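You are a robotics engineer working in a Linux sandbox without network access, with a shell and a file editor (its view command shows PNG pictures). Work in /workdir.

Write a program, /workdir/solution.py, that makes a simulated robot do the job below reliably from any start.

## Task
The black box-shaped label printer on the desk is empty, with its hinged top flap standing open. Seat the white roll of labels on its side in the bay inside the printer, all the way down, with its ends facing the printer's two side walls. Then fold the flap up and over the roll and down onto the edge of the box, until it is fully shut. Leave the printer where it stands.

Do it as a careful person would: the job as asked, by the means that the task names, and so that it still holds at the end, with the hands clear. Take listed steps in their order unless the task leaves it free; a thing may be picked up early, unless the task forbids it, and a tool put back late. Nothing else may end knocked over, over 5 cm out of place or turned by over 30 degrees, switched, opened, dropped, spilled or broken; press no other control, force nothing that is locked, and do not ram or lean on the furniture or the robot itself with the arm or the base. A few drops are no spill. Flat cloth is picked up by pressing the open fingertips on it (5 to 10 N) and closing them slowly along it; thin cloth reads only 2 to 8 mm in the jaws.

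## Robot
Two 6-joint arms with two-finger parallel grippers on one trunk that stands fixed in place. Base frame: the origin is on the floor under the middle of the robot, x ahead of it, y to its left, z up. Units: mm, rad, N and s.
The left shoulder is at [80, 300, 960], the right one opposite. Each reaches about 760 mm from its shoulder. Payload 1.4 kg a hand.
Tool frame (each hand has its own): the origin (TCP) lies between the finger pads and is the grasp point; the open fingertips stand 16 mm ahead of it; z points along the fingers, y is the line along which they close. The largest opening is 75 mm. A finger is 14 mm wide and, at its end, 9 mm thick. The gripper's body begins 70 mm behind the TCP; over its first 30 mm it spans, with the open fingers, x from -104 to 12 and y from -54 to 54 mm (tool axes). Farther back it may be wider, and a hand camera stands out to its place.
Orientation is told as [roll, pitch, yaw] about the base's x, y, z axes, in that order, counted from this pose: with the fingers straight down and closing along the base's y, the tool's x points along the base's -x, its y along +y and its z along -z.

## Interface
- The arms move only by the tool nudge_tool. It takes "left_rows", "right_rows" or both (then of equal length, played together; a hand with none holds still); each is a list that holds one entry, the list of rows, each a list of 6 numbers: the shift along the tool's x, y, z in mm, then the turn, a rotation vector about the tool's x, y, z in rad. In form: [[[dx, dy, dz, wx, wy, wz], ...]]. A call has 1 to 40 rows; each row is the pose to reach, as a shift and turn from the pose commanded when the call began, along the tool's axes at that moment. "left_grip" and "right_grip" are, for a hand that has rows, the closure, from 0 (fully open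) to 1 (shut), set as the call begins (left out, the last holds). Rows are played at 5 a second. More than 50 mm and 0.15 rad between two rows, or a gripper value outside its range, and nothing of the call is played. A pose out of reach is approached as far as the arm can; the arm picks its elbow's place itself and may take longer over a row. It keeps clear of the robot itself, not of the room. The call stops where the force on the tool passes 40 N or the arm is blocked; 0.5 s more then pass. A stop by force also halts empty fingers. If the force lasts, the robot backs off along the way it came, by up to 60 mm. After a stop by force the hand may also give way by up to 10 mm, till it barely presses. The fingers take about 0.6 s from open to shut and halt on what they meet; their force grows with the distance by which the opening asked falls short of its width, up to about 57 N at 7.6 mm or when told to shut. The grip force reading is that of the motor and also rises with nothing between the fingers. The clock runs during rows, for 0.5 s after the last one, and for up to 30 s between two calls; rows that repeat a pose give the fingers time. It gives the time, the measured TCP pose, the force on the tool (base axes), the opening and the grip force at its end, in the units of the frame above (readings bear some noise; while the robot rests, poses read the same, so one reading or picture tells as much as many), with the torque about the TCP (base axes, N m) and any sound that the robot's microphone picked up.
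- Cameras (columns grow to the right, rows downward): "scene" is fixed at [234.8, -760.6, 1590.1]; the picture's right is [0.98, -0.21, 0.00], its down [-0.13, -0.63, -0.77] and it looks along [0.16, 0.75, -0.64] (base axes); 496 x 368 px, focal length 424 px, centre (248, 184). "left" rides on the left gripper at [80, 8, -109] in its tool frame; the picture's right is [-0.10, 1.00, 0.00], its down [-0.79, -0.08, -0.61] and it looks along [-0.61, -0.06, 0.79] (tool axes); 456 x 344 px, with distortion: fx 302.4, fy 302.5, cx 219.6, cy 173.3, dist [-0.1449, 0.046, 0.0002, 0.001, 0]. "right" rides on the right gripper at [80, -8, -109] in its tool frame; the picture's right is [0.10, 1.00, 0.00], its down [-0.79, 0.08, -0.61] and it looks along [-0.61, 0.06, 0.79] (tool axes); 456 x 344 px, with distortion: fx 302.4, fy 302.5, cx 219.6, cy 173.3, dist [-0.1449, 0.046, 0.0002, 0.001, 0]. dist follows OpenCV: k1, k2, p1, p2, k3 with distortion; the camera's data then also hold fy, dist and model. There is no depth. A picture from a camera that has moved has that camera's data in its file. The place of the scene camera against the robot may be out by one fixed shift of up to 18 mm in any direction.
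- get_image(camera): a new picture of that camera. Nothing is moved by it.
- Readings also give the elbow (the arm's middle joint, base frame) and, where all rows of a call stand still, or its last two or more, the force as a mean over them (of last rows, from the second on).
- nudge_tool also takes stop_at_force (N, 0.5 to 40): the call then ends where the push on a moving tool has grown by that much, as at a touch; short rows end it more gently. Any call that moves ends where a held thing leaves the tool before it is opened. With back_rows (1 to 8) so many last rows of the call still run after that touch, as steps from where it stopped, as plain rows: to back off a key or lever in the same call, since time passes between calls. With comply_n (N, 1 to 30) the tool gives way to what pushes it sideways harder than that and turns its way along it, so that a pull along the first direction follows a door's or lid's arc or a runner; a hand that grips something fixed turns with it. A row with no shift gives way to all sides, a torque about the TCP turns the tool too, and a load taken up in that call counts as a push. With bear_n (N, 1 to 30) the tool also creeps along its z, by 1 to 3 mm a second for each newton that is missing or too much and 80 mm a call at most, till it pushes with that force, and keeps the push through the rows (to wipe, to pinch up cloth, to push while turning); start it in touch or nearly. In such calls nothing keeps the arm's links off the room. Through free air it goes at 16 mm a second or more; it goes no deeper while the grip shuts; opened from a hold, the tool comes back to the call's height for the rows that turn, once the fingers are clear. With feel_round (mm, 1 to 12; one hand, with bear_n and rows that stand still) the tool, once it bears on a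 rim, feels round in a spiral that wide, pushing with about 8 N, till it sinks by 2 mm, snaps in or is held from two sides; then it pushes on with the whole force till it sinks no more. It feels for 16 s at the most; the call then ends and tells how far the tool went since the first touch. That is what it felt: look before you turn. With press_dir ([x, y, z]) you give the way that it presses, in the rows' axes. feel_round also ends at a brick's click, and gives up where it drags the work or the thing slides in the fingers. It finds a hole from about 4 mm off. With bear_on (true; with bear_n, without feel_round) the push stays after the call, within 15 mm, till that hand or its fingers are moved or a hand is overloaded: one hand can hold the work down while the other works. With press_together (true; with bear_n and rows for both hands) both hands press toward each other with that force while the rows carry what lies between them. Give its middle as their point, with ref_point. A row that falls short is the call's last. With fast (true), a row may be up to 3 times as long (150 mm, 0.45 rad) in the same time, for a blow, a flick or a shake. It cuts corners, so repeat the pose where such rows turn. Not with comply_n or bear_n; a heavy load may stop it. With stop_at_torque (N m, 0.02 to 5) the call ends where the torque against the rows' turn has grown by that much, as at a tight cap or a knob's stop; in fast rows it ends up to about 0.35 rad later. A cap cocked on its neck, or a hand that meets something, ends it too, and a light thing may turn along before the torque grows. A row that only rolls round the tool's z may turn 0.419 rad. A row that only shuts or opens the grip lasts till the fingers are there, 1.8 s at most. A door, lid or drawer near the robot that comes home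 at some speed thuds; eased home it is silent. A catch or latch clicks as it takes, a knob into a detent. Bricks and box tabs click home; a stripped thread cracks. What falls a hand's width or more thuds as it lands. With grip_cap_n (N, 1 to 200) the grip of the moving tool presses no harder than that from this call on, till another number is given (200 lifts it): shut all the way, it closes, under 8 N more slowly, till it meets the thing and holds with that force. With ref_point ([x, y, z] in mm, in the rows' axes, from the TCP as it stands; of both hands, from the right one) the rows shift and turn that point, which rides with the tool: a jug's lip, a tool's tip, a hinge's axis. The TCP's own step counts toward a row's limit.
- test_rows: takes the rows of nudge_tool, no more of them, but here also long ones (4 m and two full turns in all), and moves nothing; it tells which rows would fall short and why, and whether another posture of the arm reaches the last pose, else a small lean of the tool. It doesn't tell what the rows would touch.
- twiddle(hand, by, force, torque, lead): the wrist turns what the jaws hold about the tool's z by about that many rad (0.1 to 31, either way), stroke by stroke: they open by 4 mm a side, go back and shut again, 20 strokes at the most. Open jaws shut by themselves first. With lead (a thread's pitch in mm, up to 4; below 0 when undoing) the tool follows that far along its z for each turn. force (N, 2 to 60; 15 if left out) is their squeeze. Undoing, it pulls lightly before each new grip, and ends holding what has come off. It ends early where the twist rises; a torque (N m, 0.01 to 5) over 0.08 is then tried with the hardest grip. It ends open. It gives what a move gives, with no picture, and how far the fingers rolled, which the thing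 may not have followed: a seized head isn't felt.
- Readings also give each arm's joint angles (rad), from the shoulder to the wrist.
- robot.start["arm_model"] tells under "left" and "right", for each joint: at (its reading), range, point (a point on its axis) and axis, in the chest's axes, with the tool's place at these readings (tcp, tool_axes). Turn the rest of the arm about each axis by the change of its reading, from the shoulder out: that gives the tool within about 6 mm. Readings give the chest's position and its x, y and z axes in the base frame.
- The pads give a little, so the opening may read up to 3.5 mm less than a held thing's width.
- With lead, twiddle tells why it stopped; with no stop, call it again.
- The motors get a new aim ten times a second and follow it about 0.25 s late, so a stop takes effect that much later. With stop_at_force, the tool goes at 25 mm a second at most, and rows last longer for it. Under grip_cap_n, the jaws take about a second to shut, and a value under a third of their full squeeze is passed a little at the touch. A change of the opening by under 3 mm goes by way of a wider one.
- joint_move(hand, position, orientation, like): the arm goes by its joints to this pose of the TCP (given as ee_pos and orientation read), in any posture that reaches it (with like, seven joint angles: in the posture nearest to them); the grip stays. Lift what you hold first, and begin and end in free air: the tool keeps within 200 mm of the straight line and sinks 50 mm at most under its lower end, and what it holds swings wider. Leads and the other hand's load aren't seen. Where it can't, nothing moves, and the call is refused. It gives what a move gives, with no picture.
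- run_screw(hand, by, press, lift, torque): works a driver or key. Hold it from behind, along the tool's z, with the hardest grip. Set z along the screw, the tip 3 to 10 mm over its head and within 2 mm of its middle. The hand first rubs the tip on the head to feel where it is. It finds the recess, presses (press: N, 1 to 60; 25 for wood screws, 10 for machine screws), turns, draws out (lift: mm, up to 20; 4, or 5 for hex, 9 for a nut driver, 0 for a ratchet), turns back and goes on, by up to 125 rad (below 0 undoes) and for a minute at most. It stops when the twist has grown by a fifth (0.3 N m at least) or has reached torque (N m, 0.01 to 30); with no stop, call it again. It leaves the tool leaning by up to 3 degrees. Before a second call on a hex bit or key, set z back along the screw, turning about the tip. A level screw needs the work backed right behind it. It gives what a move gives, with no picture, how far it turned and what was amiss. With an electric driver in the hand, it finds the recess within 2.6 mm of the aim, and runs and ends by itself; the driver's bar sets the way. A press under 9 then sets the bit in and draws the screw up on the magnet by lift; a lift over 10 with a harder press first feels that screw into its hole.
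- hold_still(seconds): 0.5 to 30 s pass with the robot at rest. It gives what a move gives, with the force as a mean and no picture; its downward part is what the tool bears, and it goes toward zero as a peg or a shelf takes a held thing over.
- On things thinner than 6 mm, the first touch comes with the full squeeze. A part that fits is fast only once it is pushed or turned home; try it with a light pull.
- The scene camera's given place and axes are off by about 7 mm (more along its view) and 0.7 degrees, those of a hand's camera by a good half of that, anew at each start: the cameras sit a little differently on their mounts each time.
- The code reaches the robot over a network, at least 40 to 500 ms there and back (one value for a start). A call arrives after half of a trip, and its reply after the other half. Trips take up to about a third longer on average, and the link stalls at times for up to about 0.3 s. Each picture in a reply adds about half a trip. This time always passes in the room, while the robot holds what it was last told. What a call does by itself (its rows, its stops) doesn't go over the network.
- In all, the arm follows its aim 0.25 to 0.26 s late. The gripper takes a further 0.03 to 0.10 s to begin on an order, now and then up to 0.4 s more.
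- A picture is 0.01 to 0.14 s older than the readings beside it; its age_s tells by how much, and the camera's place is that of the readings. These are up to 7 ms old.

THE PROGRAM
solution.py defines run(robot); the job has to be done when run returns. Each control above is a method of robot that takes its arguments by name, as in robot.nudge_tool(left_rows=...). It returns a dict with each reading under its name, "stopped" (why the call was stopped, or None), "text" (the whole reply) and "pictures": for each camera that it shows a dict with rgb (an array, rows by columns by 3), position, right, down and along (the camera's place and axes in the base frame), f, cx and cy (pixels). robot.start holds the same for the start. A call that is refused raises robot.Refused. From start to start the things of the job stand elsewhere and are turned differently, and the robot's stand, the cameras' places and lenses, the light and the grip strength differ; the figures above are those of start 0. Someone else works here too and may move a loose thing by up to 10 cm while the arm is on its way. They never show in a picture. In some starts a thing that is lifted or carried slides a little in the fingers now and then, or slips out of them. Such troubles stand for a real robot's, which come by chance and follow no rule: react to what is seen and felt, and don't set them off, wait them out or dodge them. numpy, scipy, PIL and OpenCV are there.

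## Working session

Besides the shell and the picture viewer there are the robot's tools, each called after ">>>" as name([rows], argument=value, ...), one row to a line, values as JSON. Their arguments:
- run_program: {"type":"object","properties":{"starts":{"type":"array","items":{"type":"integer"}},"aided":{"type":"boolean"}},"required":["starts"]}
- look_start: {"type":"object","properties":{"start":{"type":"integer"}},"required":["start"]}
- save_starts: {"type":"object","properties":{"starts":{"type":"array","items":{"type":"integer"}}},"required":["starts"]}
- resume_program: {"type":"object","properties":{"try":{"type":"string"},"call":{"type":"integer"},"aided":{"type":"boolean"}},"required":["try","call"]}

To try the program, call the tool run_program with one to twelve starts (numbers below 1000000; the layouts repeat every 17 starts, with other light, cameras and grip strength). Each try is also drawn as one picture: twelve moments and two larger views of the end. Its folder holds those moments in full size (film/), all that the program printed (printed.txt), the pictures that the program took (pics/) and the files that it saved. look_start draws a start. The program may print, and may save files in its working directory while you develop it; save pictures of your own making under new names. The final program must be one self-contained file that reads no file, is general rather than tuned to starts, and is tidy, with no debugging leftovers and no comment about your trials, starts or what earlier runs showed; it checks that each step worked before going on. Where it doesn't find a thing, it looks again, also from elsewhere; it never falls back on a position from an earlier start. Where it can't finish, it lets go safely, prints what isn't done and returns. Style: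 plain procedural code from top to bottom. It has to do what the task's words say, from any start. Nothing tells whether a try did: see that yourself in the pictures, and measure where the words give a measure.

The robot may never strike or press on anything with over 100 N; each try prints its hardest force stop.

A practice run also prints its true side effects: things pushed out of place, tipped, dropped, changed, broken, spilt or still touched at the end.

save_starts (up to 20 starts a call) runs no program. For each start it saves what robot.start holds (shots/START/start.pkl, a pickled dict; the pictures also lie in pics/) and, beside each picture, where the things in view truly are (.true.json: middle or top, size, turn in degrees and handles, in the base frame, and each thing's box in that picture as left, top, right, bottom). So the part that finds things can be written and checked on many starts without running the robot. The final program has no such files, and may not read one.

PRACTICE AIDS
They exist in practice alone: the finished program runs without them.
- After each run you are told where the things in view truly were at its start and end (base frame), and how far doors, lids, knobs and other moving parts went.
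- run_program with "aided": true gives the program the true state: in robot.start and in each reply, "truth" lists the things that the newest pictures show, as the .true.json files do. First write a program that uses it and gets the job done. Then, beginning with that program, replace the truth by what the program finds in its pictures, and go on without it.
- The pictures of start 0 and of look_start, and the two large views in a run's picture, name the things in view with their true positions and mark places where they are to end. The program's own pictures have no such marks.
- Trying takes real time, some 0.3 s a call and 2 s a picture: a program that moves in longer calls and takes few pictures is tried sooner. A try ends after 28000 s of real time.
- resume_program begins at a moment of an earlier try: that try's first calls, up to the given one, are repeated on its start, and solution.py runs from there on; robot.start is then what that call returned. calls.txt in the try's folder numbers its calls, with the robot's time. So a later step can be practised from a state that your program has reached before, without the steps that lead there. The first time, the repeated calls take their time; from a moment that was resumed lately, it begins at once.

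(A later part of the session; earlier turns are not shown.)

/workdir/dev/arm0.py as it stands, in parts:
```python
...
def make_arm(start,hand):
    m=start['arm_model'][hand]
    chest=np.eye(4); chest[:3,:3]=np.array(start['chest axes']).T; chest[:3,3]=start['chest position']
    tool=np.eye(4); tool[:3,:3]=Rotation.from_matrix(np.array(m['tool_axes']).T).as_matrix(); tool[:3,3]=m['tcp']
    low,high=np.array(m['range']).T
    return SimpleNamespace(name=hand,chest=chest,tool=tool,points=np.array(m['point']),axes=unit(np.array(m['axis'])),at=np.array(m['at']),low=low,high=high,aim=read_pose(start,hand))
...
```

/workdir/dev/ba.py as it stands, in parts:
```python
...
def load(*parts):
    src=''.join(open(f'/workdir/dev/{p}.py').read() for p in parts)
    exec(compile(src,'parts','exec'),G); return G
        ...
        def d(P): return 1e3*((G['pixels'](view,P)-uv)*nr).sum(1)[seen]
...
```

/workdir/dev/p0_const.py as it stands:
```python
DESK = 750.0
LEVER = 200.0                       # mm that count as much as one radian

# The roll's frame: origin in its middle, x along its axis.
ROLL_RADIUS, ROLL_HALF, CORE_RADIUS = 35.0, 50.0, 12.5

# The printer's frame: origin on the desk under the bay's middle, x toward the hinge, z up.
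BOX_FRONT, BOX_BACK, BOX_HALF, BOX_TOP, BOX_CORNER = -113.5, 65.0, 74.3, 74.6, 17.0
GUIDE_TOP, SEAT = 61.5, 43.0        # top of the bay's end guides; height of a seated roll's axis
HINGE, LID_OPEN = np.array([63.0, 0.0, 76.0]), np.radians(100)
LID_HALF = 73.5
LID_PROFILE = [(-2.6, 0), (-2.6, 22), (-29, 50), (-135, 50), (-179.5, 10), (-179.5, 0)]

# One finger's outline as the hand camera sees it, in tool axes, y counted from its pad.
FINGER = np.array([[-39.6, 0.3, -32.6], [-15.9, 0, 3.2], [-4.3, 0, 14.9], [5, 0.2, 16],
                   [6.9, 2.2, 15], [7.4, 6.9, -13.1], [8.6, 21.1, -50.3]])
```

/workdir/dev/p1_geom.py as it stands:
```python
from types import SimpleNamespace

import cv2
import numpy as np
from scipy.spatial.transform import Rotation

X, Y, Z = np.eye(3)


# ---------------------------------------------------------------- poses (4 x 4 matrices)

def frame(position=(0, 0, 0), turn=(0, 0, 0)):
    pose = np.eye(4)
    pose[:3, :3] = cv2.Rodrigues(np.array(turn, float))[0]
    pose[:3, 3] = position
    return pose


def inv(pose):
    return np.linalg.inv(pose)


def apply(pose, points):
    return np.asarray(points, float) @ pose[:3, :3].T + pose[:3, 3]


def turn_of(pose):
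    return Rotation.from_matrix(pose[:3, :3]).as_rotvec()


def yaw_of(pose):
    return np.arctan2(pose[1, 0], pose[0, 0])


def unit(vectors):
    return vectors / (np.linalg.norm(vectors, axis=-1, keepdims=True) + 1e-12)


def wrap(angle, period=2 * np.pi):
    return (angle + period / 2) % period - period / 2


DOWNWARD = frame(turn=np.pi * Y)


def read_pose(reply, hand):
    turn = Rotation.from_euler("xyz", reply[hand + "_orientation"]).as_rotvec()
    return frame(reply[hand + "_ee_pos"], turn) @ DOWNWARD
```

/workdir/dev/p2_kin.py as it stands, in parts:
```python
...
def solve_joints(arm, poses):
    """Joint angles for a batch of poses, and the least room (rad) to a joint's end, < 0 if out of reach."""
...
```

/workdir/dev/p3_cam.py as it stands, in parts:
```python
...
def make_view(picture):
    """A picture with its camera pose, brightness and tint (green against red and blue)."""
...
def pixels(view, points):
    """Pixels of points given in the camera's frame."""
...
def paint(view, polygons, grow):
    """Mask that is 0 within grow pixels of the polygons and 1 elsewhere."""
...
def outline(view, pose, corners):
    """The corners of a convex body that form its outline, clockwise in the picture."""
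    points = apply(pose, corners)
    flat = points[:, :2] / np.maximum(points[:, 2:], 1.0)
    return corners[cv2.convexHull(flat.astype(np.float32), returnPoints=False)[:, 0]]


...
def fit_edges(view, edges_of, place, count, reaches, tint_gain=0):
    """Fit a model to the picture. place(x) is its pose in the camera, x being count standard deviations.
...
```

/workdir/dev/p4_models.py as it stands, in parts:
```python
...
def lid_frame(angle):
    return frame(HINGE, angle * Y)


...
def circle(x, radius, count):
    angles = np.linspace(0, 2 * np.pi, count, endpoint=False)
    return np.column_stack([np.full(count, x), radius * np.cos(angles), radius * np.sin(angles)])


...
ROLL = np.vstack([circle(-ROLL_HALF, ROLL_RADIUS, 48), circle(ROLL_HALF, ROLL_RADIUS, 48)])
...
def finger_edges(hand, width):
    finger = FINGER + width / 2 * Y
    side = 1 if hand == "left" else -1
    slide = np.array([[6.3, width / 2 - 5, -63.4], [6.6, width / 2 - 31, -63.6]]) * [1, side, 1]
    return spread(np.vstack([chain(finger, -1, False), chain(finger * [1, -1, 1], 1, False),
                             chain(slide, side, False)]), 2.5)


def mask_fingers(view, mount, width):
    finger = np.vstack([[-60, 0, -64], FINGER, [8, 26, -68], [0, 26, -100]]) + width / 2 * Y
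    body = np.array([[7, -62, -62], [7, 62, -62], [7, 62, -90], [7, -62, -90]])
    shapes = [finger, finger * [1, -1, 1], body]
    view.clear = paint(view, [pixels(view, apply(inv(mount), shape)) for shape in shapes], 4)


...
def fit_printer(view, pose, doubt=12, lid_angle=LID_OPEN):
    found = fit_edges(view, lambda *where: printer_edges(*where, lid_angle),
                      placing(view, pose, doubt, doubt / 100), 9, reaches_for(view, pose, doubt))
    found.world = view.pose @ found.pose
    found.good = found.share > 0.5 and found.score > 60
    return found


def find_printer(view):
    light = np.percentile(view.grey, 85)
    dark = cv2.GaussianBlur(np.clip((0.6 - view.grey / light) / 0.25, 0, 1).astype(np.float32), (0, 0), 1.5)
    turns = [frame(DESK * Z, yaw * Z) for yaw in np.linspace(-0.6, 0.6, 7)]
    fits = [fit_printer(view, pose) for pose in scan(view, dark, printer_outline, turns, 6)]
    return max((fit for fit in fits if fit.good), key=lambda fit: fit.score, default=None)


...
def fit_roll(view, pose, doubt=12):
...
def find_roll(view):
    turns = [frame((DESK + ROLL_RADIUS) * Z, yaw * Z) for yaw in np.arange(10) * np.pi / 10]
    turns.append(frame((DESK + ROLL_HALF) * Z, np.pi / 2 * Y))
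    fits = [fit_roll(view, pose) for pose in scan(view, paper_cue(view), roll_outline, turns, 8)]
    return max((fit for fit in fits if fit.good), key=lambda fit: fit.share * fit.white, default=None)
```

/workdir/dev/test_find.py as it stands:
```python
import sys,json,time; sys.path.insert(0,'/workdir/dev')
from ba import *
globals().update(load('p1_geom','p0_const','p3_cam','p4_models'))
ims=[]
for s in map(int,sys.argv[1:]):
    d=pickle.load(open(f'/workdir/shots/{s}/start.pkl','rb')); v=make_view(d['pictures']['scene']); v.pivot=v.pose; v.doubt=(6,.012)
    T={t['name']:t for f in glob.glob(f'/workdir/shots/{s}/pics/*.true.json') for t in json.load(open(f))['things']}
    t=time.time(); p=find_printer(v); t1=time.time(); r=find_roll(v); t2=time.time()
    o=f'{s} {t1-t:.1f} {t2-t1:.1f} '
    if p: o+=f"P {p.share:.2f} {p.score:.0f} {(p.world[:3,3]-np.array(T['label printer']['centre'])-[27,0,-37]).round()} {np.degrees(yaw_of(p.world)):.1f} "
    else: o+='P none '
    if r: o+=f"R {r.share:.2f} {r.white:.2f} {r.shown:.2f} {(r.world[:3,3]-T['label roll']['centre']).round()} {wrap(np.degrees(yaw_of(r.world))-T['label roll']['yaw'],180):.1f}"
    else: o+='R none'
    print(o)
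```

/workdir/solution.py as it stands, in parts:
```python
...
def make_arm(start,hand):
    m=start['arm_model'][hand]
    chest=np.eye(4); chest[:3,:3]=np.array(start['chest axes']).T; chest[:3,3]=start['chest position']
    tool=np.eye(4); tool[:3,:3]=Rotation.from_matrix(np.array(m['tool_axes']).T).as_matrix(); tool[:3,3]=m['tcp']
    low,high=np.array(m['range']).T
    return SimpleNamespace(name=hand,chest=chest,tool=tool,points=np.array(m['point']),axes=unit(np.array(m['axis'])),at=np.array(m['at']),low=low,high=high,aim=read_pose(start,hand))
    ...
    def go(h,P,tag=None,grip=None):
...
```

```bash
cd /workdir
cat > /tmp/a.py <<'E'
import sys; sys.path.insert(0,'/workdir/dev')
from ba import *
globals().update(load('p1_geom','arm0','p2_kin'))
np.set_printoptions(precision=1)
for f in sorted(glob.glob('/workdir/runs/005_*/log.pkl')):
    D=pickle.load(open(f,'rb')); L=[l for l in D['log'] if l['hand']=='left']; arm=make_arm(D['start'],'left')
    qa=solve_joints(arm,[l['aim'] for l in L])[0]; q=np.array([l['reply']['left_joint angles'] for l in L])
    e=1000*(q-qa)[1:]; d=np.diff(qa,axis=0); o=''
    for j in (0,1,3,4,5,6):
        p=e[d[:,j]>.04,j]; n=e[d[:,j]<-.04,j]
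        o+=f' | j{j} +{p.mean():5.1f}~{p.std():3.1f} -{n.mean():5.1f}~{n.std():3.1f}'
    print(o)
print(np.c_[1000*d,e][:,[0,7,1,8,3,10,4,11,5,12,6,13]].round())
E
python3 /tmp/a.py; grep -n -i "short\|stopp" runs/003_start0/printed.txt | head -3; python3 -c "
import pickle
print(pickle.load(open('/workdir/runs/003_start0/log.pkl','rb'))[1]['text'][:300], pickle.load(open('/workdir/runs/003_start0/log.pkl','rb'))[1]['text'][-500:])"
```

```text
 | j0 + -1.4~3.6 -  3.1~0.9 | j1 +-12.2~5.8 -  8.7~5.2 | j3 + -2.2~2.6 -  6.0~7.4 | j4 + -6.6~4.7 -  2.5~4.3 | j5 + -6.4~3.4 -  4.0~1.2 | j6 + -8.3~9.9 -  5.6~3.3
 | j0 + -0.8~1.2 -  2.7~1.1 | j1 + -9.7~7.3 - 10.0~2.2 | j3 + -4.4~3.0 -  7.8~8.4 | j4 + -6.6~3.8 -  3.8~4.1 | j5 + -7.8~2.1 -  1.6~0.0 | j6 + -4.8~1.5 -  5.1~0.4
 | j0 +  1.2~3.0 -  3.2~2.3 | j1 + -6.1~8.1 - 11.3~6.0 | j3 + -2.9~15.4 -  6.2~11.7 | j4 + -7.5~7.5 -  4.4~9.0 | j5 + -4.9~2.7 -  4.6~4.2 | j6 + -2.2~2.0 -  6.2~3.0
 | j0 + -2.9~2.8 -  2.1~0.8 | j1 + -6.4~9.8 - 11.0~5.6 | j3 + -0.1~6.8 - 11.2~9.8 | j4 + -8.7~7.5 -  2.8~3.6 | j5 + -8.0~0.6 -  3.8~0.2 | j6 + -4.2~2.1 -  7.5~0.4
 | j0 + -2.8~2.2 -  2.6~0.9 | j1 + -6.7~6.8 -  6.4~2.3 | j3 + -2.9~8.1 -  3.8~7.9 | j4 +  0.4~4.2 -  6.3~5.5 | j5 + -7.3~2.3 -  3.2~0.0 | j6 + -6.4~3.3 -  4.8~2.6
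 | j0 + -1.1~1.5 -  2.8~0.5 | j1 +-11.4~11.3 - 15.2~4.4 | j3 + -1.4~9.3 - 13.5~6.5 | j4 + -5.9~3.5 -  1.1~4.0 | j5 + -5.6~1.6 -  6.9~0.0 | j6 + -1.9~2.0 -  6.6~0.5
[[    0.    -1.     0.     4.     0.     9.     0.    -3.     0.    -2.     0.     1.]
 [  -13.     9.   234.   -17.  -357.    17.   -77.     2.     9.    -2.   -15.     6.]
 [  242.     1.   203.   -18.   -15.    21.   -32.    -6.    28.    -3.   241.     0.]
 [  -22.     3.   109.   -15.    34.    -2.  -289.     6.    36.    -3.   -31.     3.]
 [  -58.     2.   -85.    11.   -53.    14.   134.    -9.   -17.     3.   645.    -5.]
 [  -41.     3.    32.   -12.    80.    -0.  -164.     1.    -4.    -0.   758.    -1.]
 [  -18.     4.   293.   -16.  -347.    11.   182.    -3.   -26.     6.   -11.     2.]
 [   -1.     3.    39.   -20.    45.     4.   -64.    -1.    -3.     4.    -0.     2.]
 [  112.    -3.  -337.    11.   326.    -6.  -178.    -1.    72.    -4.    95.    -0.]
 [   58.    -2.   127.    14.  -263.     3.   191.    -2.     7.    -5. -2141.     6.]
 [   47.    -2.   -70.    19.   177.   -13.  -149.     7.    32.    -3.  -832.     7.]
 [  -34.     4.   251.   -16.  -281.    22.   121.    -9.   -44.     7.   -21.     7.]
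 [   -2.     4.    39.   -19.    44.    15.   -64.    -7.    -7.     8.    -0.     2.]
 [  282.    -0.  -304.    20.   301.   -10.  -240.     1.   242.    -7.   207.    -3.]]
1:dict_keys(['stopped', 'text', 'time_s', 'left_ee_pos', 'left_orientation', 'left_wrist_force', 'left_torque', 'left_grip_width', 'left_grip_force', 'left_joint angles', 'left_elbow', 'right_ee_pos', 'right_orientation', 'right_wrist_force', 'right_torque', 'right_grip_width', 'right_grip_force', 'right_joint angles', 'right_elbow', 'chest position', 'chest axes', 'truth', 'pictures', 'arm_model'])
27:dict_keys(['stopped', 'text', 'time_s', 'left_ee_pos', 'left_orientation', 'left_wrist_force', 'left_mean force', 'left_torque', 'left_grip_width', 'left_grip_force', 'left_joint angles', 'left_elbow', 'right_ee_pos', 'right_orientation', 'right_wrist_force', 'right_mean force', 'right_torque', 'right_grip_width', 'right_grip_force', 'right_joint angles', 'right_elbow', "left joints allow a turn about the tool's z of", 'chest position', 'chest axes', 'truth', 'pictures'])
28:test left hand would fall short: row 4, 5, 6, 7, 8 (row 4: joint 4 at its end (1 is at the shoulder); short by 18.0 mm and 0.0 rad; no clear posture reaches the last pose from here; it does with the tool turned by [0.0, -0.262, 0.0] rad about the base axes)
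time_s: 3.6
left_ee_pos: [408.1, 208.4, 999.0]
left_orientation: [-0.007, -0.007, -0.005]
left_wrist_force: [-4.2, 1.8, -1.6]
left_torque: [-0.03, -0.04, -0.02]
left_grip_width: 75.1
left_grip_force: 0.0
left_joint angles: [0.229, 0.531, 0.0, 1.072, 1.531, 1.566, 0.223]
left_elbow: [206.7, 262.8, 11  shoulder); short by 18.0 mm and 0.0 rad)
right_ee_pos: [306.0, -557.0, 886.9]
right_orientation: [-0.017, 0.0, -0.002]
right_wrist_force: [0.5, 0.1, -0.5]
right_torque: [0.0, 0.02, -0.01]
right_grip_width: 75.0
right_grip_force: 0.1
right_joint angles: [-0.719, 0.48, 0.0, 1.6, 1.051, 1.583, -0.717]
right_elbow: [167.9, -394.5, 1194.8]
left joints allow a turn about the tool's z of: [2.269, -1.745]
chest position: [0.1, -0.1, 960.2]
chest axes: [[1.0, 0.0, 0.0], [0.0, 1.0, 0.0], [0.0, 0.0, 1.0]]
```

```bash
cd /workdir; cat > dev/p2_kin.py <<'E'

# ---------------------------------------------------------------- arm model

def make_arm(start, hand):
    model = start["arm_model"][hand]
    chest = frame(start["chest position"], Rotation.from_matrix(np.array(start["chest axes"]).T).as_rotvec())
    tool = frame(model["tcp"], Rotation.from_matrix(np.array(model["tool_axes"]).T).as_rotvec())
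    low, high = np.array(model["range"]).T
    joints = np.array(start[hand + "_joint angles"])
    return SimpleNamespace(
        name=hand, side=1 if hand == "left" else -1, chest=chest, tool=tool, low=low, high=high,
        points=np.array(model["point"]), axes=unit(np.array(model["axis"])), at=np.array(model["at"]),
        offsets=np.zeros(7), sightings=[], aim=joints, way=np.zeros(7), held=None, mount_share=0,
        mount=inv(read_pose(start, hand)) @ make_view(start["pictures"][hand]).pose)


def forward(arm, joints):
    """Tool poses for a batch of true joint angles, and a point on and the direction of each joint's axis."""
    joints = np.reshape(joints, (-1, 7))
    pose = np.tile(arm.chest, (len(joints), 1, 1))
    points, axes = [], []
    for i, (point, axis) in enumerate(zip(arm.points, arm.axes)):
        points.append(pose[:, :3, :3] @ point + pose[:, :3, 3])
        axes.append(pose[:, :3, :3] @ axis)
        step = np.tile(np.eye(4), (len(joints), 1, 1))
        step[:, :3, :3] = Rotation.from_rotvec(np.outer(joints[:, i] - arm.at[i], axis)).as_matrix()
        step[:, :3, 3] = point - step[:, :3, :3] @ point
        pose = pose @ step
    return pose @ arm.tool, np.stack(points, 1), np.stack(axes, 1)


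def pose_errors(goals, poses):
    turns = Rotation.from_matrix(goals[:, :3, :3] @ poses[:, :3, :3].transpose(0, 2, 1)).as_rotvec()
    return np.concatenate([goals[:, :3, 3] - poses[:, :3, 3], LEVER * turns], 1)


def solve_joints(arm, goals):
    """Joint readings for a batch of true poses, and the least room to a joint's end (< 0: out of reach)."""
    goals = np.reshape(goals, (-1, 4, 4))
    joints = np.tile(arm.at, (len(goals), 1))
    for _ in range(30):
        poses, points, axes = forward(arm, joints + arm.offsets)
        error = pose_errors(goals, poses)
        effects = np.concatenate([np.cross(axes, poses[:, None, :3, 3] - points), LEVER * axes], 2)
        damped = effects.transpose(0, 2, 1) @ effects + 20 * np.eye(6)
        step = (effects @ np.linalg.solve(damped, error[..., None]))[..., 0]
        step /= np.maximum(1, np.abs(step).max(1, keepdims=True) / 0.35)
        joints = np.clip(joints + step, arm.low, arm.high)
    room = np.minimum(joints - arm.low, arm.high - joints)[:, arm.high > arm.low].min(1)
    miss = np.linalg.norm(error, axis=1)
    return joints, np.where(miss < 0.5, room, -miss / LEVER)


def joints_now(job, arm):
    return np.array(job.reply[arm.name + "_joint angles"])


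def tool_pose(job, arm):
    """Where the tool truly is: its reading, corrected by the joints' offsets."""
    read, true = forward(arm, joints_now(job, arm) + [0 * arm.offsets, arm.offsets])[0]
    return true @ inv(read) @ read_pose(job.reply, arm.name)


def arm_balls(arm, joints):
    """Centres and radii of balls that cover the hand, what it holds and the arm, for a batch of readings."""
    poses, points, _ = forward(arm, joints + arm.offsets)
    balls = HAND_BALLS
    if arm.held is not None:
        rims = np.vstack([circle(x, ROLL_RADIUS - 10, 8) for x in (-40, -15, 15, 40)])
        balls = np.vstack([balls, np.column_stack([apply(arm.held, rims), np.full(len(rims), 10)])])
    hand = balls[:, :3] @ poses[:, :3, :3].transpose(0, 2, 1) + poses[:, None, :3, 3]
    links = np.stack([points[:, a] + part * (points[:, b] - points[:, a])
                      for a, b, count in ((1, 3, 5), (3, 4, 5), (4, 5, 2))
                      for part in np.linspace(0, 1, count + 1)[1:]], 1)
    return np.concatenate([hand, links], 1), np.concatenate([balls[:, 3], np.full(links.shape[1], 45)])


def box_distance(points, low, high):
    outside = np.maximum(np.subtract(low, points), np.subtract(points, high))
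    return np.linalg.norm(np.maximum(outside, 0), axis=-1) + np.minimum(outside.max(-1), 0)


def lid_distance(points, angle):
    local = apply(inv(lid_frame(angle)), points)
    slope = (local[..., ::2] - LID_PROFILE[3]) @ unit(np.array([-40.0, 44.5]))
    return np.maximum(box_distance(local, [-186, -LID_HALF, 0], [0, LID_HALF, 50]), slope)


def clearance(job, arm, joints, ignore=()):
    """The least distance to the desk, the printer, the roll and the other arm, for a batch of readings."""
    centres, radii = arm_balls(arm, np.reshape(joints, (-1, 7)))
    other = job.arms[arm.side > 0]
    others, other_radii = arm_balls(other, joints_now(job, other)[None])
    gaps = {"desk": centres[..., 2] - DESK,
            "arm": (np.linalg.norm(centres[:, :, None] - others[0], axis=-1) - other_radii).min(-1) - 15}
    if job.printer is not None:
        local = apply(inv(job.printer), centres)
        gaps["box"] = box_distance(local, [BOX_FRONT - 5, -BOX_HALF, -50], [BOX_BACK, BOX_HALF, BOX_TOP + 3])
        gaps["lid"] = lid_distance(local, job.lid)
    if job.roll is not None and arm.held is None:
        gaps["roll"] = box_distance(apply(inv(job.roll), centres), [-35, -15, -15], [35, 15, 15]) - 20
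    return np.min([(gap - radii).min(1) for name, gap in gaps.items() if name not in ignore], 0)


def choose(job, arm, options, costs, margin, ignore=()):
    """Index of the cheapest option (a list of poses) that is in reach and clear, or None."""
    options = np.array(options)
    joints, room = solve_joints(arm, options)
    room = room.reshape(len(options), -1).min(1)
    costs = np.array(costs) + 2 * np.maximum(0.2 - room, 0)
    best, best_cost = None, np.inf
    for index in np.argsort(costs):
        if room[index] > 0.06 and costs[index] < best_cost:
            gap = clearance(job, arm, joints.reshape(len(options), -1, 7)[index], ignore).min()
            cost = costs[index] + 0.02 * max(margin + 12 - gap, 0)
            if gap > margin and cost < best_cost:
                best, best_cost = index, cost
    return best


# ---------------------------------------------------------------- moving

def play(job, arm, path, grip=None, **options):
    """Aim the joints along a path, one row for each entry. False if the robot stopped on the way."""
    if grip is not None:
        options[arm.name + "_grip"] = grip
    for first in range(0, len(path), 18):
        part = path[first:first + 18]
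        poses = forward(arm, np.vstack([arm.aim, part]))[0]
        rows = [np.append(step[:3, 3], turn_of(step)).tolist() for step in inv(poses[0]) @ poses[1:]]
        job.reply = job.robot.nudge_tool(**{arm.name + "_rows": [rows]}, **options)
        arm.aim = part[-1]
        trace(job, "play", arm)
        if job.reply["stopped"] or "short by" in job.reply["text"]:
            arm.aim, arm.way = joints_now(job, arm), np.zeros(7)
            return False
    return True


def follow(job, arm, corners, speed=35.0, **options):
    """Go from where the arm is through these joint readings, at speed mm a row, allowing for friction."""
    now = joints_now(job, arm)
    corners = np.vstack([now, corners])
    dense = np.vstack([np.linspace(a, b, 6)[1:] for a, b in zip(corners, corners[1:])])
    dense = np.vstack([now, dense])
    poses = forward(arm, dense)[0]
    steps = pose_errors(poses[1:], poses[:-1])
    steps = np.maximum(np.linalg.norm(steps[:, :3], axis=1), 1.7 * np.linalg.norm(steps[:, 3:], axis=1))
    length = np.append(0, np.cumsum(steps + 1e-6))
    count = int(np.ceil(length[-1] / speed))
    pace = np.cumsum([0.5, *np.ones(count - 1), 0.5] if count > 1 else [1.0])
    path = np.array([np.interp(pace / pace[-1] * length[-1], length, angles) for angles in dense.T]).T
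    lead, last, rows = np.clip(arm.aim - now, -0.06, 0.06), now, []
    for joints in path:
        way = np.where(np.abs(joints - last) > 0.0012, np.sign(joints - last), arm.way)
        lead, arm.way, last = lead + (way - arm.way) * STICTION, way, joints
        rows.append(np.clip(joints + lead, arm.low + 0.015, arm.high - 0.015) * (arm.high > arm.low))
    return play(job, arm, np.array(rows + rows[-1:]), **options)


def line_to(job, arm, goal):
    """Joint readings along the straight way to the goal, or None if part of it is out of reach."""
    start = tool_pose(job, arm)
    shift, turn = goal[:3, 3] - start[:3, 3], turn_of(goal @ inv(start))
    count = int(max(np.linalg.norm(shift) / 15, np.linalg.norm(turn) / 0.08)) + 1
    poses = [frame(start[:3, 3] + part * shift, part * turn) @ frame(turn=turn_of(start))
             for part in np.linspace(0, 1, count + 1)[1:]]
    joints, room = solve_joints(arm, poses)
    return joints if room.min() > 0 else None


def move(job, arm, goal, speed=20.0, **options):
    """A short straight move; by the joints where the straight way is out of reach."""
    path = line_to(job, arm, goal)
    return follow(job, arm, solve_joints(arm, goal)[0] if path is None else path, speed, **options)


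def settle(job, arm, goal, within=0.8):
    """Move to the goal and correct for what the joints fall short by."""
    for _ in range(4):
        error = pose_errors(goal[None], tool_pose(job, arm)[None])[0]
        if np.linalg.norm(error * [1, 1, 0.6, 0.4, 0.4, 0.4]) < within:
            break
        if not move(job, arm, goal):
            return False
    return True


def rest_pose(arm):
    return frame([260, arm.side * 340, 965], -0.1 * Y) @ DOWNWARD


def travel(job, arm, goal, speed=35.0, margin=22.0, ignore=()):
    """Go to the goal on a way that keeps clear of everything known. False if there is none."""
    now, start = joints_now(job, arm), tool_pose(job, arm)
    (end,), room = solve_joints(arm, goal)
    if room[0] <= 0:
        return False
    ways = [line_to(job, arm, goal), np.linspace(now, end, 25)]
    for up, back in ((30, 0), (50, 50), (90, 100), (140, 170)):
        vias = solve_joints(arm, [frame([-back, 0, up]) @ pose for pose in (start, goal)])[0]
        ways.append(np.vstack([np.linspace(now, vias[0], 8), np.linspace(*vias, 20), np.linspace(vias[1], end, 8)]))
    needed = min(margin, clearance(job, arm, [now, end], ignore).min() - 3)
    for way in ways:
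        if way is not None and clearance(job, arm, way, ignore).min() > needed:
            return follow(job, arm, way, speed)
    return False


def set_grip(job, arm, closure):
    play(job, arm, np.tile(arm.aim, (5, 1)), closure)
    return job.reply[arm.name + "_grip_width"]

E
cat >> dev/p0_const.py <<'E'
# Balls (x, y, z, radius) in tool axes that cover the open hand, its camera and the wrist.
HAND_BALLS = np.array(
    [[x, side * y, z, radius] for side in (-1, 1) for x, y, z, radius in
     [(0, 42, 10, 6), (-4, 43, -8, 8), (-2, 47, -30, 9), (-24, 43, -20, 8), (-2, 51, -52, 11), (-45, 44, -42, 10),
      (-4, 46, -80, 17), (-45, 44, -80, 18), (-88, 40, -82, 18)]]
    + [[-4, 0, -84, 17], [-88, 0, -84, 17], [-44, 0, -115, 40], [-44, 0, -167, 48], [35, 0, -122, 14], [84, 0, -113, 22]])

STICTION = np.array([0.002, 0.011, 0, 0.006, 0.004, 0.004, 0.004])    # rad that each joint trails its aim by
GRIP = frame([-5, 0, 4])            # the roll in the tool's frame when it is well held

E
cat > dev/p5_look.py <<'E'

# ---------------------------------------------------------------- looking

def look_scene(job):
    view = make_view(job.robot.get_image(camera="scene")["pictures"]["scene"])
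    view.pose = job.scene_fix @ view.pose
    view.pivot, view.doubt = view.pose, (6, 0.012)
    for arm in job.arms:
        mask_arm(job, view, arm)
    trace(job, "look", None, view=view)
    return view


def mask_arm(job, view, arm):
    centres, radii = arm_balls(arm, joints_now(job, arm)[None])
    points = apply(inv(view.pose), centres[0])
    for uv, depth, radius in zip(pixels(view, points), points[:, 2], radii):
        if depth > 50:
            cv2.circle(view.clear, (int(uv[0]), int(uv[1])), int((radius + 8) * view.focal[0] / depth), 0, -1)


def look(job, arm):
    """A picture from the hand, with the camera's corrected pose and the fingers masked."""
    view = make_view(job.robot.get_image(camera=arm.name)["pictures"][arm.name])
    view.pivot = tool_pose(job, arm)
    view.pose = view.pivot @ arm.mount
    view.doubt = (3, 0.012) if arm.sightings else (5, 0.05)
    mask_fingers(view, arm.mount, job.reply[arm.name + "_grip_width"])
    trace(job, "look", arm, view=view)
    return view


def calibrate_mount(job, arm):
    """Find how the camera sits on the hand from the outline of the open fingers."""
    view = make_view(job.robot.get_image(camera=arm.name)["pictures"][arm.name])
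    given = inv(read_pose(job.reply, arm.name)) @ view.pose
    edges = finger_edges(arm.name, 75.0)
    found = fit_edges(view, lambda *_: edges, lambda x: inv(frame(4 * x[:3]) @ given @ frame(turn=0.006 * x[3:])),
                      6, (24, 20, 14, 10, 6, 4, 3, 2))
    if found.share > max(arm.mount_share, 0.4):
        arm.mount, arm.mount_share = inv(found.pose), found.share
    trace(job, "mount", arm, share=found.share, x=found.x)
    return arm.mount_share > 0.75


def calibrate_joints(job):
    """Fit the joints' offsets and the printer's place to all that the hands have seen of the printer."""
    def errors(x):
        printer = frame([*x[:2], DESK], x[2] * Z)
        parts = [(x[:3] - job.printer_guess) / job.printer_doubt, x[3:] / np.tile(OFFSET_SPREAD, 2)]
        for arm, offsets in zip(job.arms, x[3:].reshape(2, 7)):
            for joints, seen in arm.sightings:
                parts.append(pose_errors((printer @ seen)[None], forward(arm, joints + offsets)[0])[0] / 2)
        return np.concatenate(parts)
    x = least_squares(errors, np.append(job.printer_guess, np.zeros(14)), loss="soft_l1", x_scale="jac").x
    job.printer = frame([*x[:2], DESK], x[2] * Z)
    for arm, offsets in zip(job.arms, x[3:].reshape(2, 7)):
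        arm.offsets = offsets
    trace(job, "calibrate", None, printer=x[:3], left=np.degrees(x[3:10]), right=np.degrees(x[10:]))


def look_at(job, arm, point, distance, heading=None):
    """Bring the hand to where its camera has the point in clear view, and take a picture."""
    shoulder = apply(arm.chest, arm.points[0])
    if heading is None:
        heading = np.arctan2(*(point - shoulder)[1::-1])
    options, costs = [], []
    for turn in (0, -0.3, 0.3, -0.6, 0.6):
        for lean in (0, 0.15, 0.3, 0.45, 0.6, 0.8):
            for scale in (1, 0.85, 1.2):
                hand = frame(turn=(heading + turn) * Z) @ frame(turn=-lean * Y) @ DOWNWARD
                seen = apply(hand @ arm.mount, scale * distance * unit(np.array([0, -0.2, 1])))
                if (point - seen)[2] > DESK + 135:
                    options.append([frame(point - seen) @ hand])
                    costs.append(abs(turn) + lean + 2 * abs(scale - 1))
    best = choose(job, arm, options, costs, 35) if options else None
    if best is None or not travel(job, arm, options[best][0]):
        return None
    return look(job, arm)


def sight_printer(job, arm, view):
    """Find the printer in a hand's picture and use that to calibrate the arm."""
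    if view is None:
        return False
    found = fit_printer(view, job.printer, 30) if job.printer is not None else None
    if found is None or found.share < 0.65 or not found.good:
        found = find_printer(view)
    trace(job, "printer", arm, fit=found)
    if found is None:
        return False
    if job.printer is None or np.linalg.norm(found.world[:2, 3] - job.printer[:2, 3]) > 70:
        job.printer_guess = np.append(found.world[:2, 3], yaw_of(found.world))
        job.printer_doubt = np.array([25, 25, 0.1])
        for each in job.arms:
            each.sightings = []
    arm.sightings.append((joints_now(job, arm), inv(arm.mount @ found.pose)))
    calibrate_joints(job)
    return True


def locate_printer(job):
    """Find the printer, and calibrate both arms and the scene camera against it."""
    left, right = job.arms
    in_scene = find_printer(look_scene(job))
    if in_scene:
        job.printer_guess = np.append(in_scene.world[:2, 3], yaw_of(in_scene.world))
        job.printer_doubt = np.array([14, 14, 0.01])
        job.printer = frame([*job.printer_guess[:2], DESK], job.printer_guess[2] * Z)
    else:
        for y in (300, 120, -60):
            if travel(job, left, frame([300, y, 1060], -0.3 * Y) @ DOWNWARD) and sight_printer(job, left, look(job, left)):
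                break
    if job.printer is None:
        return False
    for arm in (left, right):
        for distance, side in ((300, 0), (340, -40), (270, 40)):
            if len(arm.sightings) < 2:
                point = apply(job.printer, [-20 + side, side, 55])
                sight_printer(job, arm, look_at(job, arm, point, distance))
        travel(job, arm, rest_pose(arm))
    if in_scene:
        job.scene_fix = job.printer @ inv(in_scene.world)
    return bool(left.sightings)


def upright(pose):
    return abs(pose[2, 0]) > 0.7


def on_desk(pose):
    """The pose nearest to a sighting in which the roll can rest on the desk."""
    if upright(pose):
        return frame([*pose[:2, 3], DESK + ROLL_HALF], np.pi / 2 * Y)
    return frame([*pose[:2, 3], DESK + ROLL_RADIUS], yaw_of(pose) * Z)


def locate_roll(job):
    """Look for the roll on the desk: with the scene camera, then with each hand from several places."""
    last, job.roll = job.roll, None
    found = find_roll(look_scene(job))
    places = [] if last is None else [last[:2, 3]]
    for x, y in places + [(480, -150), (480, -350), (640, -150), (640, -350), (450, 0), (480, 350), (640, 350)]:
        if found:
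            break
        arm = job.arms[int(y < job.printer[1, 3])]
        travel(job, job.arms[arm.side > 0], rest_pose(job.arms[arm.side > 0]))
        view = look_at(job, arm, np.array([x, y, DESK + ROLL_RADIUS]), 340)
        found = view and find_roll(view)
    trace(job, "roll", None, fit=found)
    job.roll = on_desk(found.world) if found else None
    return bool(found)

E
cat > dev/p6_roll.py <<'E'

# ---------------------------------------------------------------- handling the roll

def hand_on(roll, flip, lean, held=GRIP):
    """The tool's pose on the roll: flip turns the hand end for end, lean tips it about the roll's axis."""
    return roll @ frame(turn=lean * X) @ frame(turn=flip * np.pi * Z) @ DOWNWARD @ inv(held)


def raised(pose, height):
    return frame(height * Z) @ pose


def backed(pose, distance):
    return pose @ frame(-distance * Z)


def plan_grip(job, arm, roll, tilts=(0,)):
    """The best (flip, lean, held) for taking the roll with this hand, or None."""
    grips = [(flip, lean, frame(GRIP[:3, 3], tilt * Y))
             for flip in (0, 1) for lean in np.linspace(-0.4, 0.4, 11) for tilt in tilts]
    options = [[backed(hand_on(roll, *grip), distance) for distance in (0, 62)] for grip in grips]
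    costs = [abs(lean) + 1.5 * abs(held[0, 2]) for _, lean, held in grips]
    best = choose(job, arm, options, costs, 6, ("roll", "desk"))
    return None if best is None else grips[best]


def see_roll(job, arm, doubt):
    """Where the hand's camera sees the roll now, its x kept the way of job.roll's; None if it doesn't."""
    view = look(job, arm)
    found = fit_roll(view, job.roll, doubt)
    if not found.good or found.share < 0.7:
        again = find_roll(view)
        found = again if again and (not found.good or again.share > found.share) else found
    trace(job, "roll", arm, fit=found)
    if not found.good:
        return None
    return found.world @ frame(turn=np.pi * Z * (found.world[:3, 0] @ job.roll[:3, 0] < 0))


def see_held(job, arm, view):
    """Measure how the roll sits in the fingers. False if it isn't there."""
    fits = []
    for tilt in (0, -0.25, 0.25):
        def place(x):
            return inv(arm.mount) @ arm.held @ frame([8, 1, 6] * x[:3], [0, tilt + 0.12 * x[3], 0.03 * x[4]])
        fits.append(fit_edges(view, roll_edges, place, 5, (24, 17, 12, 8, 6, 4, 3, 2, 2), 500))
        if fits[-1].share > 0.7:
            break
    found = max(fits, key=lambda fit: fit.share)
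    trace(job, "held", arm, fit=found, held=arm.mount @ found.pose)
    if found.share > 0.45:
        arm.held = arm.mount @ found.pose
    return found.share > 0.45


def gripping(job, arm):
    return 62 < job.reply[arm.name + "_grip_width"] < 73.5


def pick_up(job, arm, grip):
    """Take the roll off the desk, steering by the hand's camera. False, with the hand clear, if that failed."""
    above = [backed(hand_on(job.roll, grip[0], grip[1] * gain, grip[2]), distance)
             for distance, gain in ((110, 1), (90, 1), (75, 1), (62, 1))]
    start = choose(job, arm, [[pose] for pose in above], range(4), 6, ("roll",))
    if start is None or not travel(job, arm, above[start]):
        return False
    doubt, lined_up = 30, False
    for _ in range(7):
        seen = see_roll(job, arm, doubt)
        if seen is None:
            job.roll_known = False
            return False
        moved = np.linalg.norm(seen[:3, 3] - job.roll[:3, 3])
        turned = np.arccos(min(seen[:3, 0] @ job.roll[:3, 0], 1))
        job.roll, doubt = on_desk(seen), 10
        if moved > 35 or turned > 0.3:
            return False
        goal = hand_on(frame(seen[:3, 3], yaw_of(seen) * Z), *grip)
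        off = inv(goal) @ tool_pose(job, arm)
        lined_up = abs(off[1, 3]) < 1.5 and abs(off[0, 3]) < 4 and off[2, 3] > -70 and moved < 8
        if lined_up or not settle(job, arm, backed(goal, 56), 1.2):
            break
    if not lined_up:
        return False
    for distance in (28, 0):
        move(job, arm, backed(goal, distance), 12)
    settle(job, arm, goal, 2.5)
    arm.held = grip[2]
    if see_held(job, arm, look(job, arm)) and np.all(np.abs(arm.held[:3, 3] - GRIP[:3, 3]) < [12, 8, 6]):
        set_grip(job, arm, 1.0)
        if gripping(job, arm):
            move(job, arm, raised(tool_pose(job, arm), 25), 10)
        if gripping(job, arm) and see_held(job, arm, look(job, arm)):
            return True
    let_go(job, arm)
    return False


def let_go(job, arm, distance=65):
    """Open the fingers and draw them back along their length."""
    set_grip(job, arm, 0.0)
    arm.held, job.roll_known = None, False
    start = tool_pose(job, arm)
    for part in (0.4, 1):
        move(job, arm, backed(start, part * distance), 12)


def set_down(job, arm, spot, flip, lean):
    """Carry the held roll low over the desk, lay it on the spot and let go."""
    if travel(job, arm, raised(hand_on(spot, flip, lean, arm.held), 25), 20, 12) and gripping(job, arm):
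        see_held(job, arm, look(job, arm))
        settle(job, arm, raised(hand_on(spot, flip, lean, arm.held), 12), 2)
        move(job, arm, raised(hand_on(spot, flip, lean, arm.held), -3), 5)
    job.roll = on_desk(tool_pose(job, arm) @ arm.held)
    let_go(job, arm)


def plan_handover(job, arm):
    """A spot beside the printer where this hand can lay the roll and the left one can take it."""
    left = job.arms[0]
    spots = [job.printer @ frame([x, y, ROLL_RADIUS], yaw * Z) for x in (-95, -65, -35) for y in (-150, -180, -210)
             for yaw in np.arange(12) * np.pi / 12]
    grips = [(flip, lean) for flip in (0, 1) for lean in np.linspace(-0.4, 0.4, 9)]
    costs = []
    for hand, held, top in ((arm, arm.held if arm.held is not None else GRIP, 65), (left, GRIP, 90)):
        poses = [[backed(hand_on(spot, *grip, held), distance) for distance in (0, top)] for spot in spots for grip in grips]
        room = solve_joints(hand, poses)[1].reshape(len(spots), len(grips), 2).min(2)
        costs.append(np.where(room > 0.08, np.abs(grips)[:, 1] + 2 * np.maximum(0.25 - room, 0), np.inf))
    total = costs[0].min(1) + 1.5 * costs[1].min(1)
    for index in np.argsort(total)[:np.isfinite(total).sum()]:
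        mine, theirs = (grips[cost[index].argmin()] for cost in costs)
        gaps = [clearance(job, hand, solve_joints(hand, hand_on(spots[index], *grip))[0], ("desk", "arm", "roll"))[0]
                for hand, grip in ((arm, mine), (left, theirs))]
        if min(gaps) > 18:
            return (spots[index], *mine)
    return None


def in_bay(printer, height):
    return printer @ frame(height * Z, np.pi / 2 * Z)


def see_bay(job, arm):
    """One picture that tells where the printer is and how the roll sits in the fingers."""
    view = look(job, arm)
    if not gripping(job, arm) or not see_held(job, arm, view):
        return None
    pose = inv(arm.mount) @ arm.held
    view.clear *= paint(view, [pixels(view, apply(pose, outline(view, pose, ROLL)))], 3)
    view.doubt = (3, 0.008)
    found = fit_printer(view, job.printer, 8)
    trace(job, "bay", arm, fit=found, rel=inv(found.world) @ view.pivot @ arm.held)
    return found.world if found.share > 0.4 and found.score > 30 else None


def seat_roll(job, arm):
    """Line the held roll up over the bay, lower it between the guides and let go."""
    heights = (130, 104, 80, 54)
    plans = [(flip, np.array([top + extra, top, (top + low) / 2, low]))
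             for flip in (0, 1) for low in np.arange(0, 0.3, 0.04) for top in low + np.arange(0, 0.15, 0.04)
             for extra in (0, 0.08)]
    options = [[hand_on(in_bay(job.printer, height), flip, -lean, arm.held) for height, lean in zip(heights, leans)]
               for flip, leans in plans]
    best = choose(job, arm, options, [2 * leans[3] + leans[0] for _, leans in plans], 2, ("box",))
    if best is None:
        return False
    flip, leans = plans[best]
    trace(job, "plan", arm, flip=flip, leans=leans)

    def over(printer, height):
        return hand_on(in_bay(printer, height), flip, -np.interp(height, heights[::-1], leans[::-1]), arm.held)

    if not travel(job, arm, over(job.printer, heights[0]), 22, 14):
        return False
    for height in (130, 106, 103, 103, 103):
        printer = see_bay(job, arm)
        if printer is None:
            return False
        off = inv(in_bay(printer, 0)) @ tool_pose(job, arm) @ arm.held
        if abs(off[0, 3]) < 0.8 and abs(off[1, 3]) < 2.5 and off[2, 3] < 107 and np.abs(off[1:3, 0]).max() < 0.02:
            break
        settle(job, arm, over(printer, height), 0.6)
    for height in (90, 76, 64, 54):
        move(job, arm, over(printer, height), 7)
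        see_bay(job, arm)
    let_go(job, arm, 75)
    look(job, arm)
    return True

E
cat > dev/p9_run.py <<'E'

def load_roll(job):
    left, right = job.arms
    for _ in range(10):
        if not job.roll_known and not locate_roll(job):
            return False
        job.roll_known = True
        grip = plan_grip(job, left, job.roll)
        if grip:
            travel(job, right, rest_pose(right))
            if pick_up(job, left, grip) and seat_roll(job, left):
                return True
            continue
        travel(job, left, rest_pose(left))
        grip = plan_grip(job, right, job.roll, (0, -0.15, 0.15, -0.3, 0.3, -0.45))
        if grip is None:
            return False
        if pick_up(job, right, grip):
            plan = plan_handover(job, right)
            trace(job, "handover", right, spot=plan[0], flip=plan[1], lean=plan[2])
            set_down(job, right, *plan)
            travel(job, right, rest_pose(right))
    return False


def run(robot):
    job = SimpleNamespace(robot=robot, reply=robot.start, printer=None, lid=LID_OPEN, roll=None, roll_known=False,
                          scene_fix=np.eye(4), arms=[make_arm(robot.start, hand) for hand in ("left", "right")])
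    for arm in job.arms:
        move(job, arm, raised(tool_pose(job, arm), 60))
        travel(job, arm, rest_pose(arm))
        calibrate_mount(job, arm)
    print(locate_printer(job))
    print(load_roll(job))
E
cat > dev/trace.py <<'E'


import pickle as _pk
_LOG=[]; _TR={}
def _fmt(v):
    if isinstance(v,SimpleNamespace):
        s=f"[sh {v.share:.2f} n {v.seen}"+(f" wh {v.white:.2f} shown {v.shown:.2f}" if hasattr(v,'white') else '')
        return s+(' '+_fmt(v.world) if hasattr(v,'world') else '')+']'
    if isinstance(v,np.ndarray) and v.shape==(4,4):
        return '('+' '.join(f'{a:.1f}' for a in v[:3,3])+f' yaw {np.degrees(yaw_of(v)):.1f} up {np.degrees(np.arcsin(np.clip(v[2,0],-1,1))):.1f})'
    if isinstance(v,np.ndarray): return '['+' '.join(f'{a:.2f}' for a in v.ravel())+']'
    if isinstance(v,float): return f'{v:.2f}'
    return str(v)
def trace(job,tag,arm=None,**kw):
    r=job.reply; t=f"{r.get('time_s',0):6.1f} #{_TR.get('n',0)} {tag} {arm.name[0] if arm else '-'}"
    if tag=='look':
        v=kw['view']; T={a['name']:a for a in _TR.get('truth') or []}
        _LOG.append(dict(n=_TR.get('n'),hand=arm.name if arm else 'scene',view={k:(x.astype(np.uint8) if k in('rgb','clear') else x) for k,x in vars(v).items() if k not in('grey','tint')},truth=T,printer=job.printer,roll=job.roll,held=arm.held if arm else None,mount=arm.mount if arm else None,reply={k:x for k,x in r.items() if k not in('pictures','text','truth')}))
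        s=f'{t} pic{len(_LOG)-1}'
        if 'label roll' in T: s+=f" TRUE roll {T['label roll']['centre']} {T['label roll'].get('yaw')} {T['label roll'].get('tilt')}"
        if 'label printer' in T: s+=f" prn {T['label printer']['centre']} {T['label printer'].get('yaw')}"
        if 'label printer lid' in T: s+=f" lid {T['label printer lid']['now']}"
        print(s,file=_OUT); return
    if tag=='play':
        h=arm.name; extra=[l for l in r['text'].split('\n') if not l.startswith(('left_','right_','chest','time_s','left joints','right joints'))]
        print(t,_fmt(tool_pose(job,arm)),'F',r.get(h+'_mean force',r[h+'_wrist_force']),'w',r[h+'_grip_width'],'lag',np.round(1000*(arm.aim-joints_now(job,arm)))[[0,1,3,4,5,6]].astype(int).tolist(),r['stopped'] or '',*extra,file=_OUT); return
    print(t,*[f'{k}={_fmt(v)}' for k,v in kw.items()],file=_OUT)
class _Rob:
    def __init__(s,r): s.r=r; s.start=r.start; s.Refused=r.Refused
    def __getattr__(s,k):
        def f(*a,**kw):
            o=getattr(s.r,k)(*a,**kw); _TR['n']=_TR.get('n',0)+1; _TR['truth']=o.get('truth'); return o
        return f
_run=run
def run(robot):
    global _OUT
    _OUT=open('trace.txt','w')
    try: _run(_Rob(robot))
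    finally:
        _OUT.close(); _pk.dump(_LOG,open('log.pkl','wb'))
E
sed -i 's/^from scipy.spatial.transform import Rotation/from scipy.optimize import least_squares\n&/' dev/p1_geom.py
sed -i 's/^STICTION.*/&\nOFFSET_SPREAD = np.array([0.015, 0.025, 0.001, 0.03, 0.04, 0.04, 0.07])    # rad that a joint'"'"'s reading may be off by/' dev/p0_const.py
cat > dev/build.sh <<'E'
cd /workdir/dev; cat p1_geom.py p0_const.py p2_kin.py p3_cam.py p4_models.py p5_look.py p6_roll.py $(ls p7*.py 2>/dev/null) ${1:-p9_run.py} trace.py > ../solution.py; python3 -m py_compile ../solution.py
E
sh dev/build.sh
```

```text
(no output)
```

>>> run_program(starts=[3], aided=true)

```text
start 3: the program ran to its end; ended at 217 s after 126 calls; force stops 0; side effects: none; picture: runs/006_start3/film.png
truly, at the start (base frame, mm): label roll middle [546.0, -181.0, 785.0], turned -61.0 degrees; label printer roll bay top [535.0, 80.0, 758.0], turned -90.0 degrees; label printer lid middle [643.0, 80.0, 906.0], turned to 100.0 degrees (shut 0.0, open 100.0); label printer middle [508.0, 80.0, 787.0], turned -90.0 degrees; middle desk drawer middle [500.0, 175.0, 654.0], slid to 0.0 (shut 0.0, open 320.0); right desk drawer middle [500.0, -454.0, 654.0], slid to 0.0 (shut 0.0, open 320.0); number pad clear key middle [724.0, 391.0, 761.0], slid to -0.0 (shut 0.0, open 2.0); number pad plus key middle [744.0, 362.0, 761.0], slid to -0.0 (shut 0.0, open 2.0); mouse middle [760.0, 240.0, 766.0], turned -90.0 degrees; number pad dot key middle [744.0, 381.0, 761.0], slid to -0.0 (shut 0.0, open 2.0); whiteboard eraser middle [710.0, 125.0, 764.0], turned -66.0 degrees; stapler arm middle [766.0, -261.0, 791.0], turned to -0.0 degrees (shut 0.0, open 9.0); right arrow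 key middle [724.0, 456.0, 761.0], slid to -0.0 (shut 0.0, open 2.0); notebook middle [720.0, -460.0, 756.0], turned -99.0 degrees; number pad zero key middle [744.0, 410.0, 761.0], slid to -0.0 (shut 0.0, open 2.0); down arrow key middle [724.0, 476.0, 761.0], slid to -0.0 (shut 0.0, open 2.0)
truly, at the end (base frame, mm): label roll middle [539.0, 91.0, 793.0], turned 85.0 degrees; label printer lid middle [651.0, 76.0, 906.0], turned to 100.0 degrees (shut 0.0, open 100.0); label printer middle [517.0, 89.0, 787.0], turned -95.0 degrees; label printer cord middle [684.0, 29.0, 761.0]; whiteboard eraser middle [710.0, 125.0, 764.0], turned -66.0 degrees; mug middle [720.0, -70.0, 797.0], turned -120.0 degrees; middle desk drawer middle [500.0, 175.0, 654.0], slid to 0.0 (shut 0.0, open 320.0); label printer plug middle [791.0, 20.0, 762.0], turned -90.0 degrees; mouse middle [760.0, 240.0, 766.0], turned -90.0 degrees; right mouse button middle [790.0, 227.0, 767.0], slid to -0.0 (shut 0.0, open 1.0); left mouse button middle [790.0, 253.0, 767.0], slid to -0.0 (shut 0.0, open 1.0); number pad plus key middle [744.0, 362.0, 761.0], slid to -0.0 (shut 0.0, open 2.0); number pad dash key middle [765.0, 362.0, 761.0], slid to -0.0 (shut 0.0, open 2.0); number pad clear key middle [724.0, 391.0, 761.0], slid to -0.0 (shut 0.0, open 2.0); number pad dot key middle [744.0, 381.0, 761.0], slid to -0.0 (shut 0.0, open 2.0); number pad star key middle [785.0, 362.0, 761.0], slid to -0.0 (shut 0.0, open 2.0)
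truly, parts that move: label printer lid turns from 0 (shut) to 100 (open) degrees: 100 at the start, 100 to 100 on the way, 100 at the end; middle desk drawer slides from 0 (shut) to 320 (open) mm: 0 at the start, 0 to 0 on the way, 0 at the end; right desk drawer slides from 0 (shut) to 320 (open) mm: 0 at the start, 0 to 0 on the way, 0 at the end; number pad clear key slides from 0 (shut) to 2 (open) mm: -0 at the start, -0 to -0 on the way, -0 at the end; number pad plus key slides from 0 (shut) to 2 (open) mm: -0 at the start, -0 to -0 on the way, -0 at the end; number pad dot key slides from 0 (shut) to 2 (open) mm: -0 at the start, -0 to -0 on the way, -0 at the end; stapler arm turns from 0 (shut) to 9 (open) degrees: -0 at the start, -0 to -0 on the way, -0 at the end; right arrow key slides from 0 (shut) to 2 (open) mm: -0 at the start, -0 to -0 on the way, -0 at the end
True
True
```

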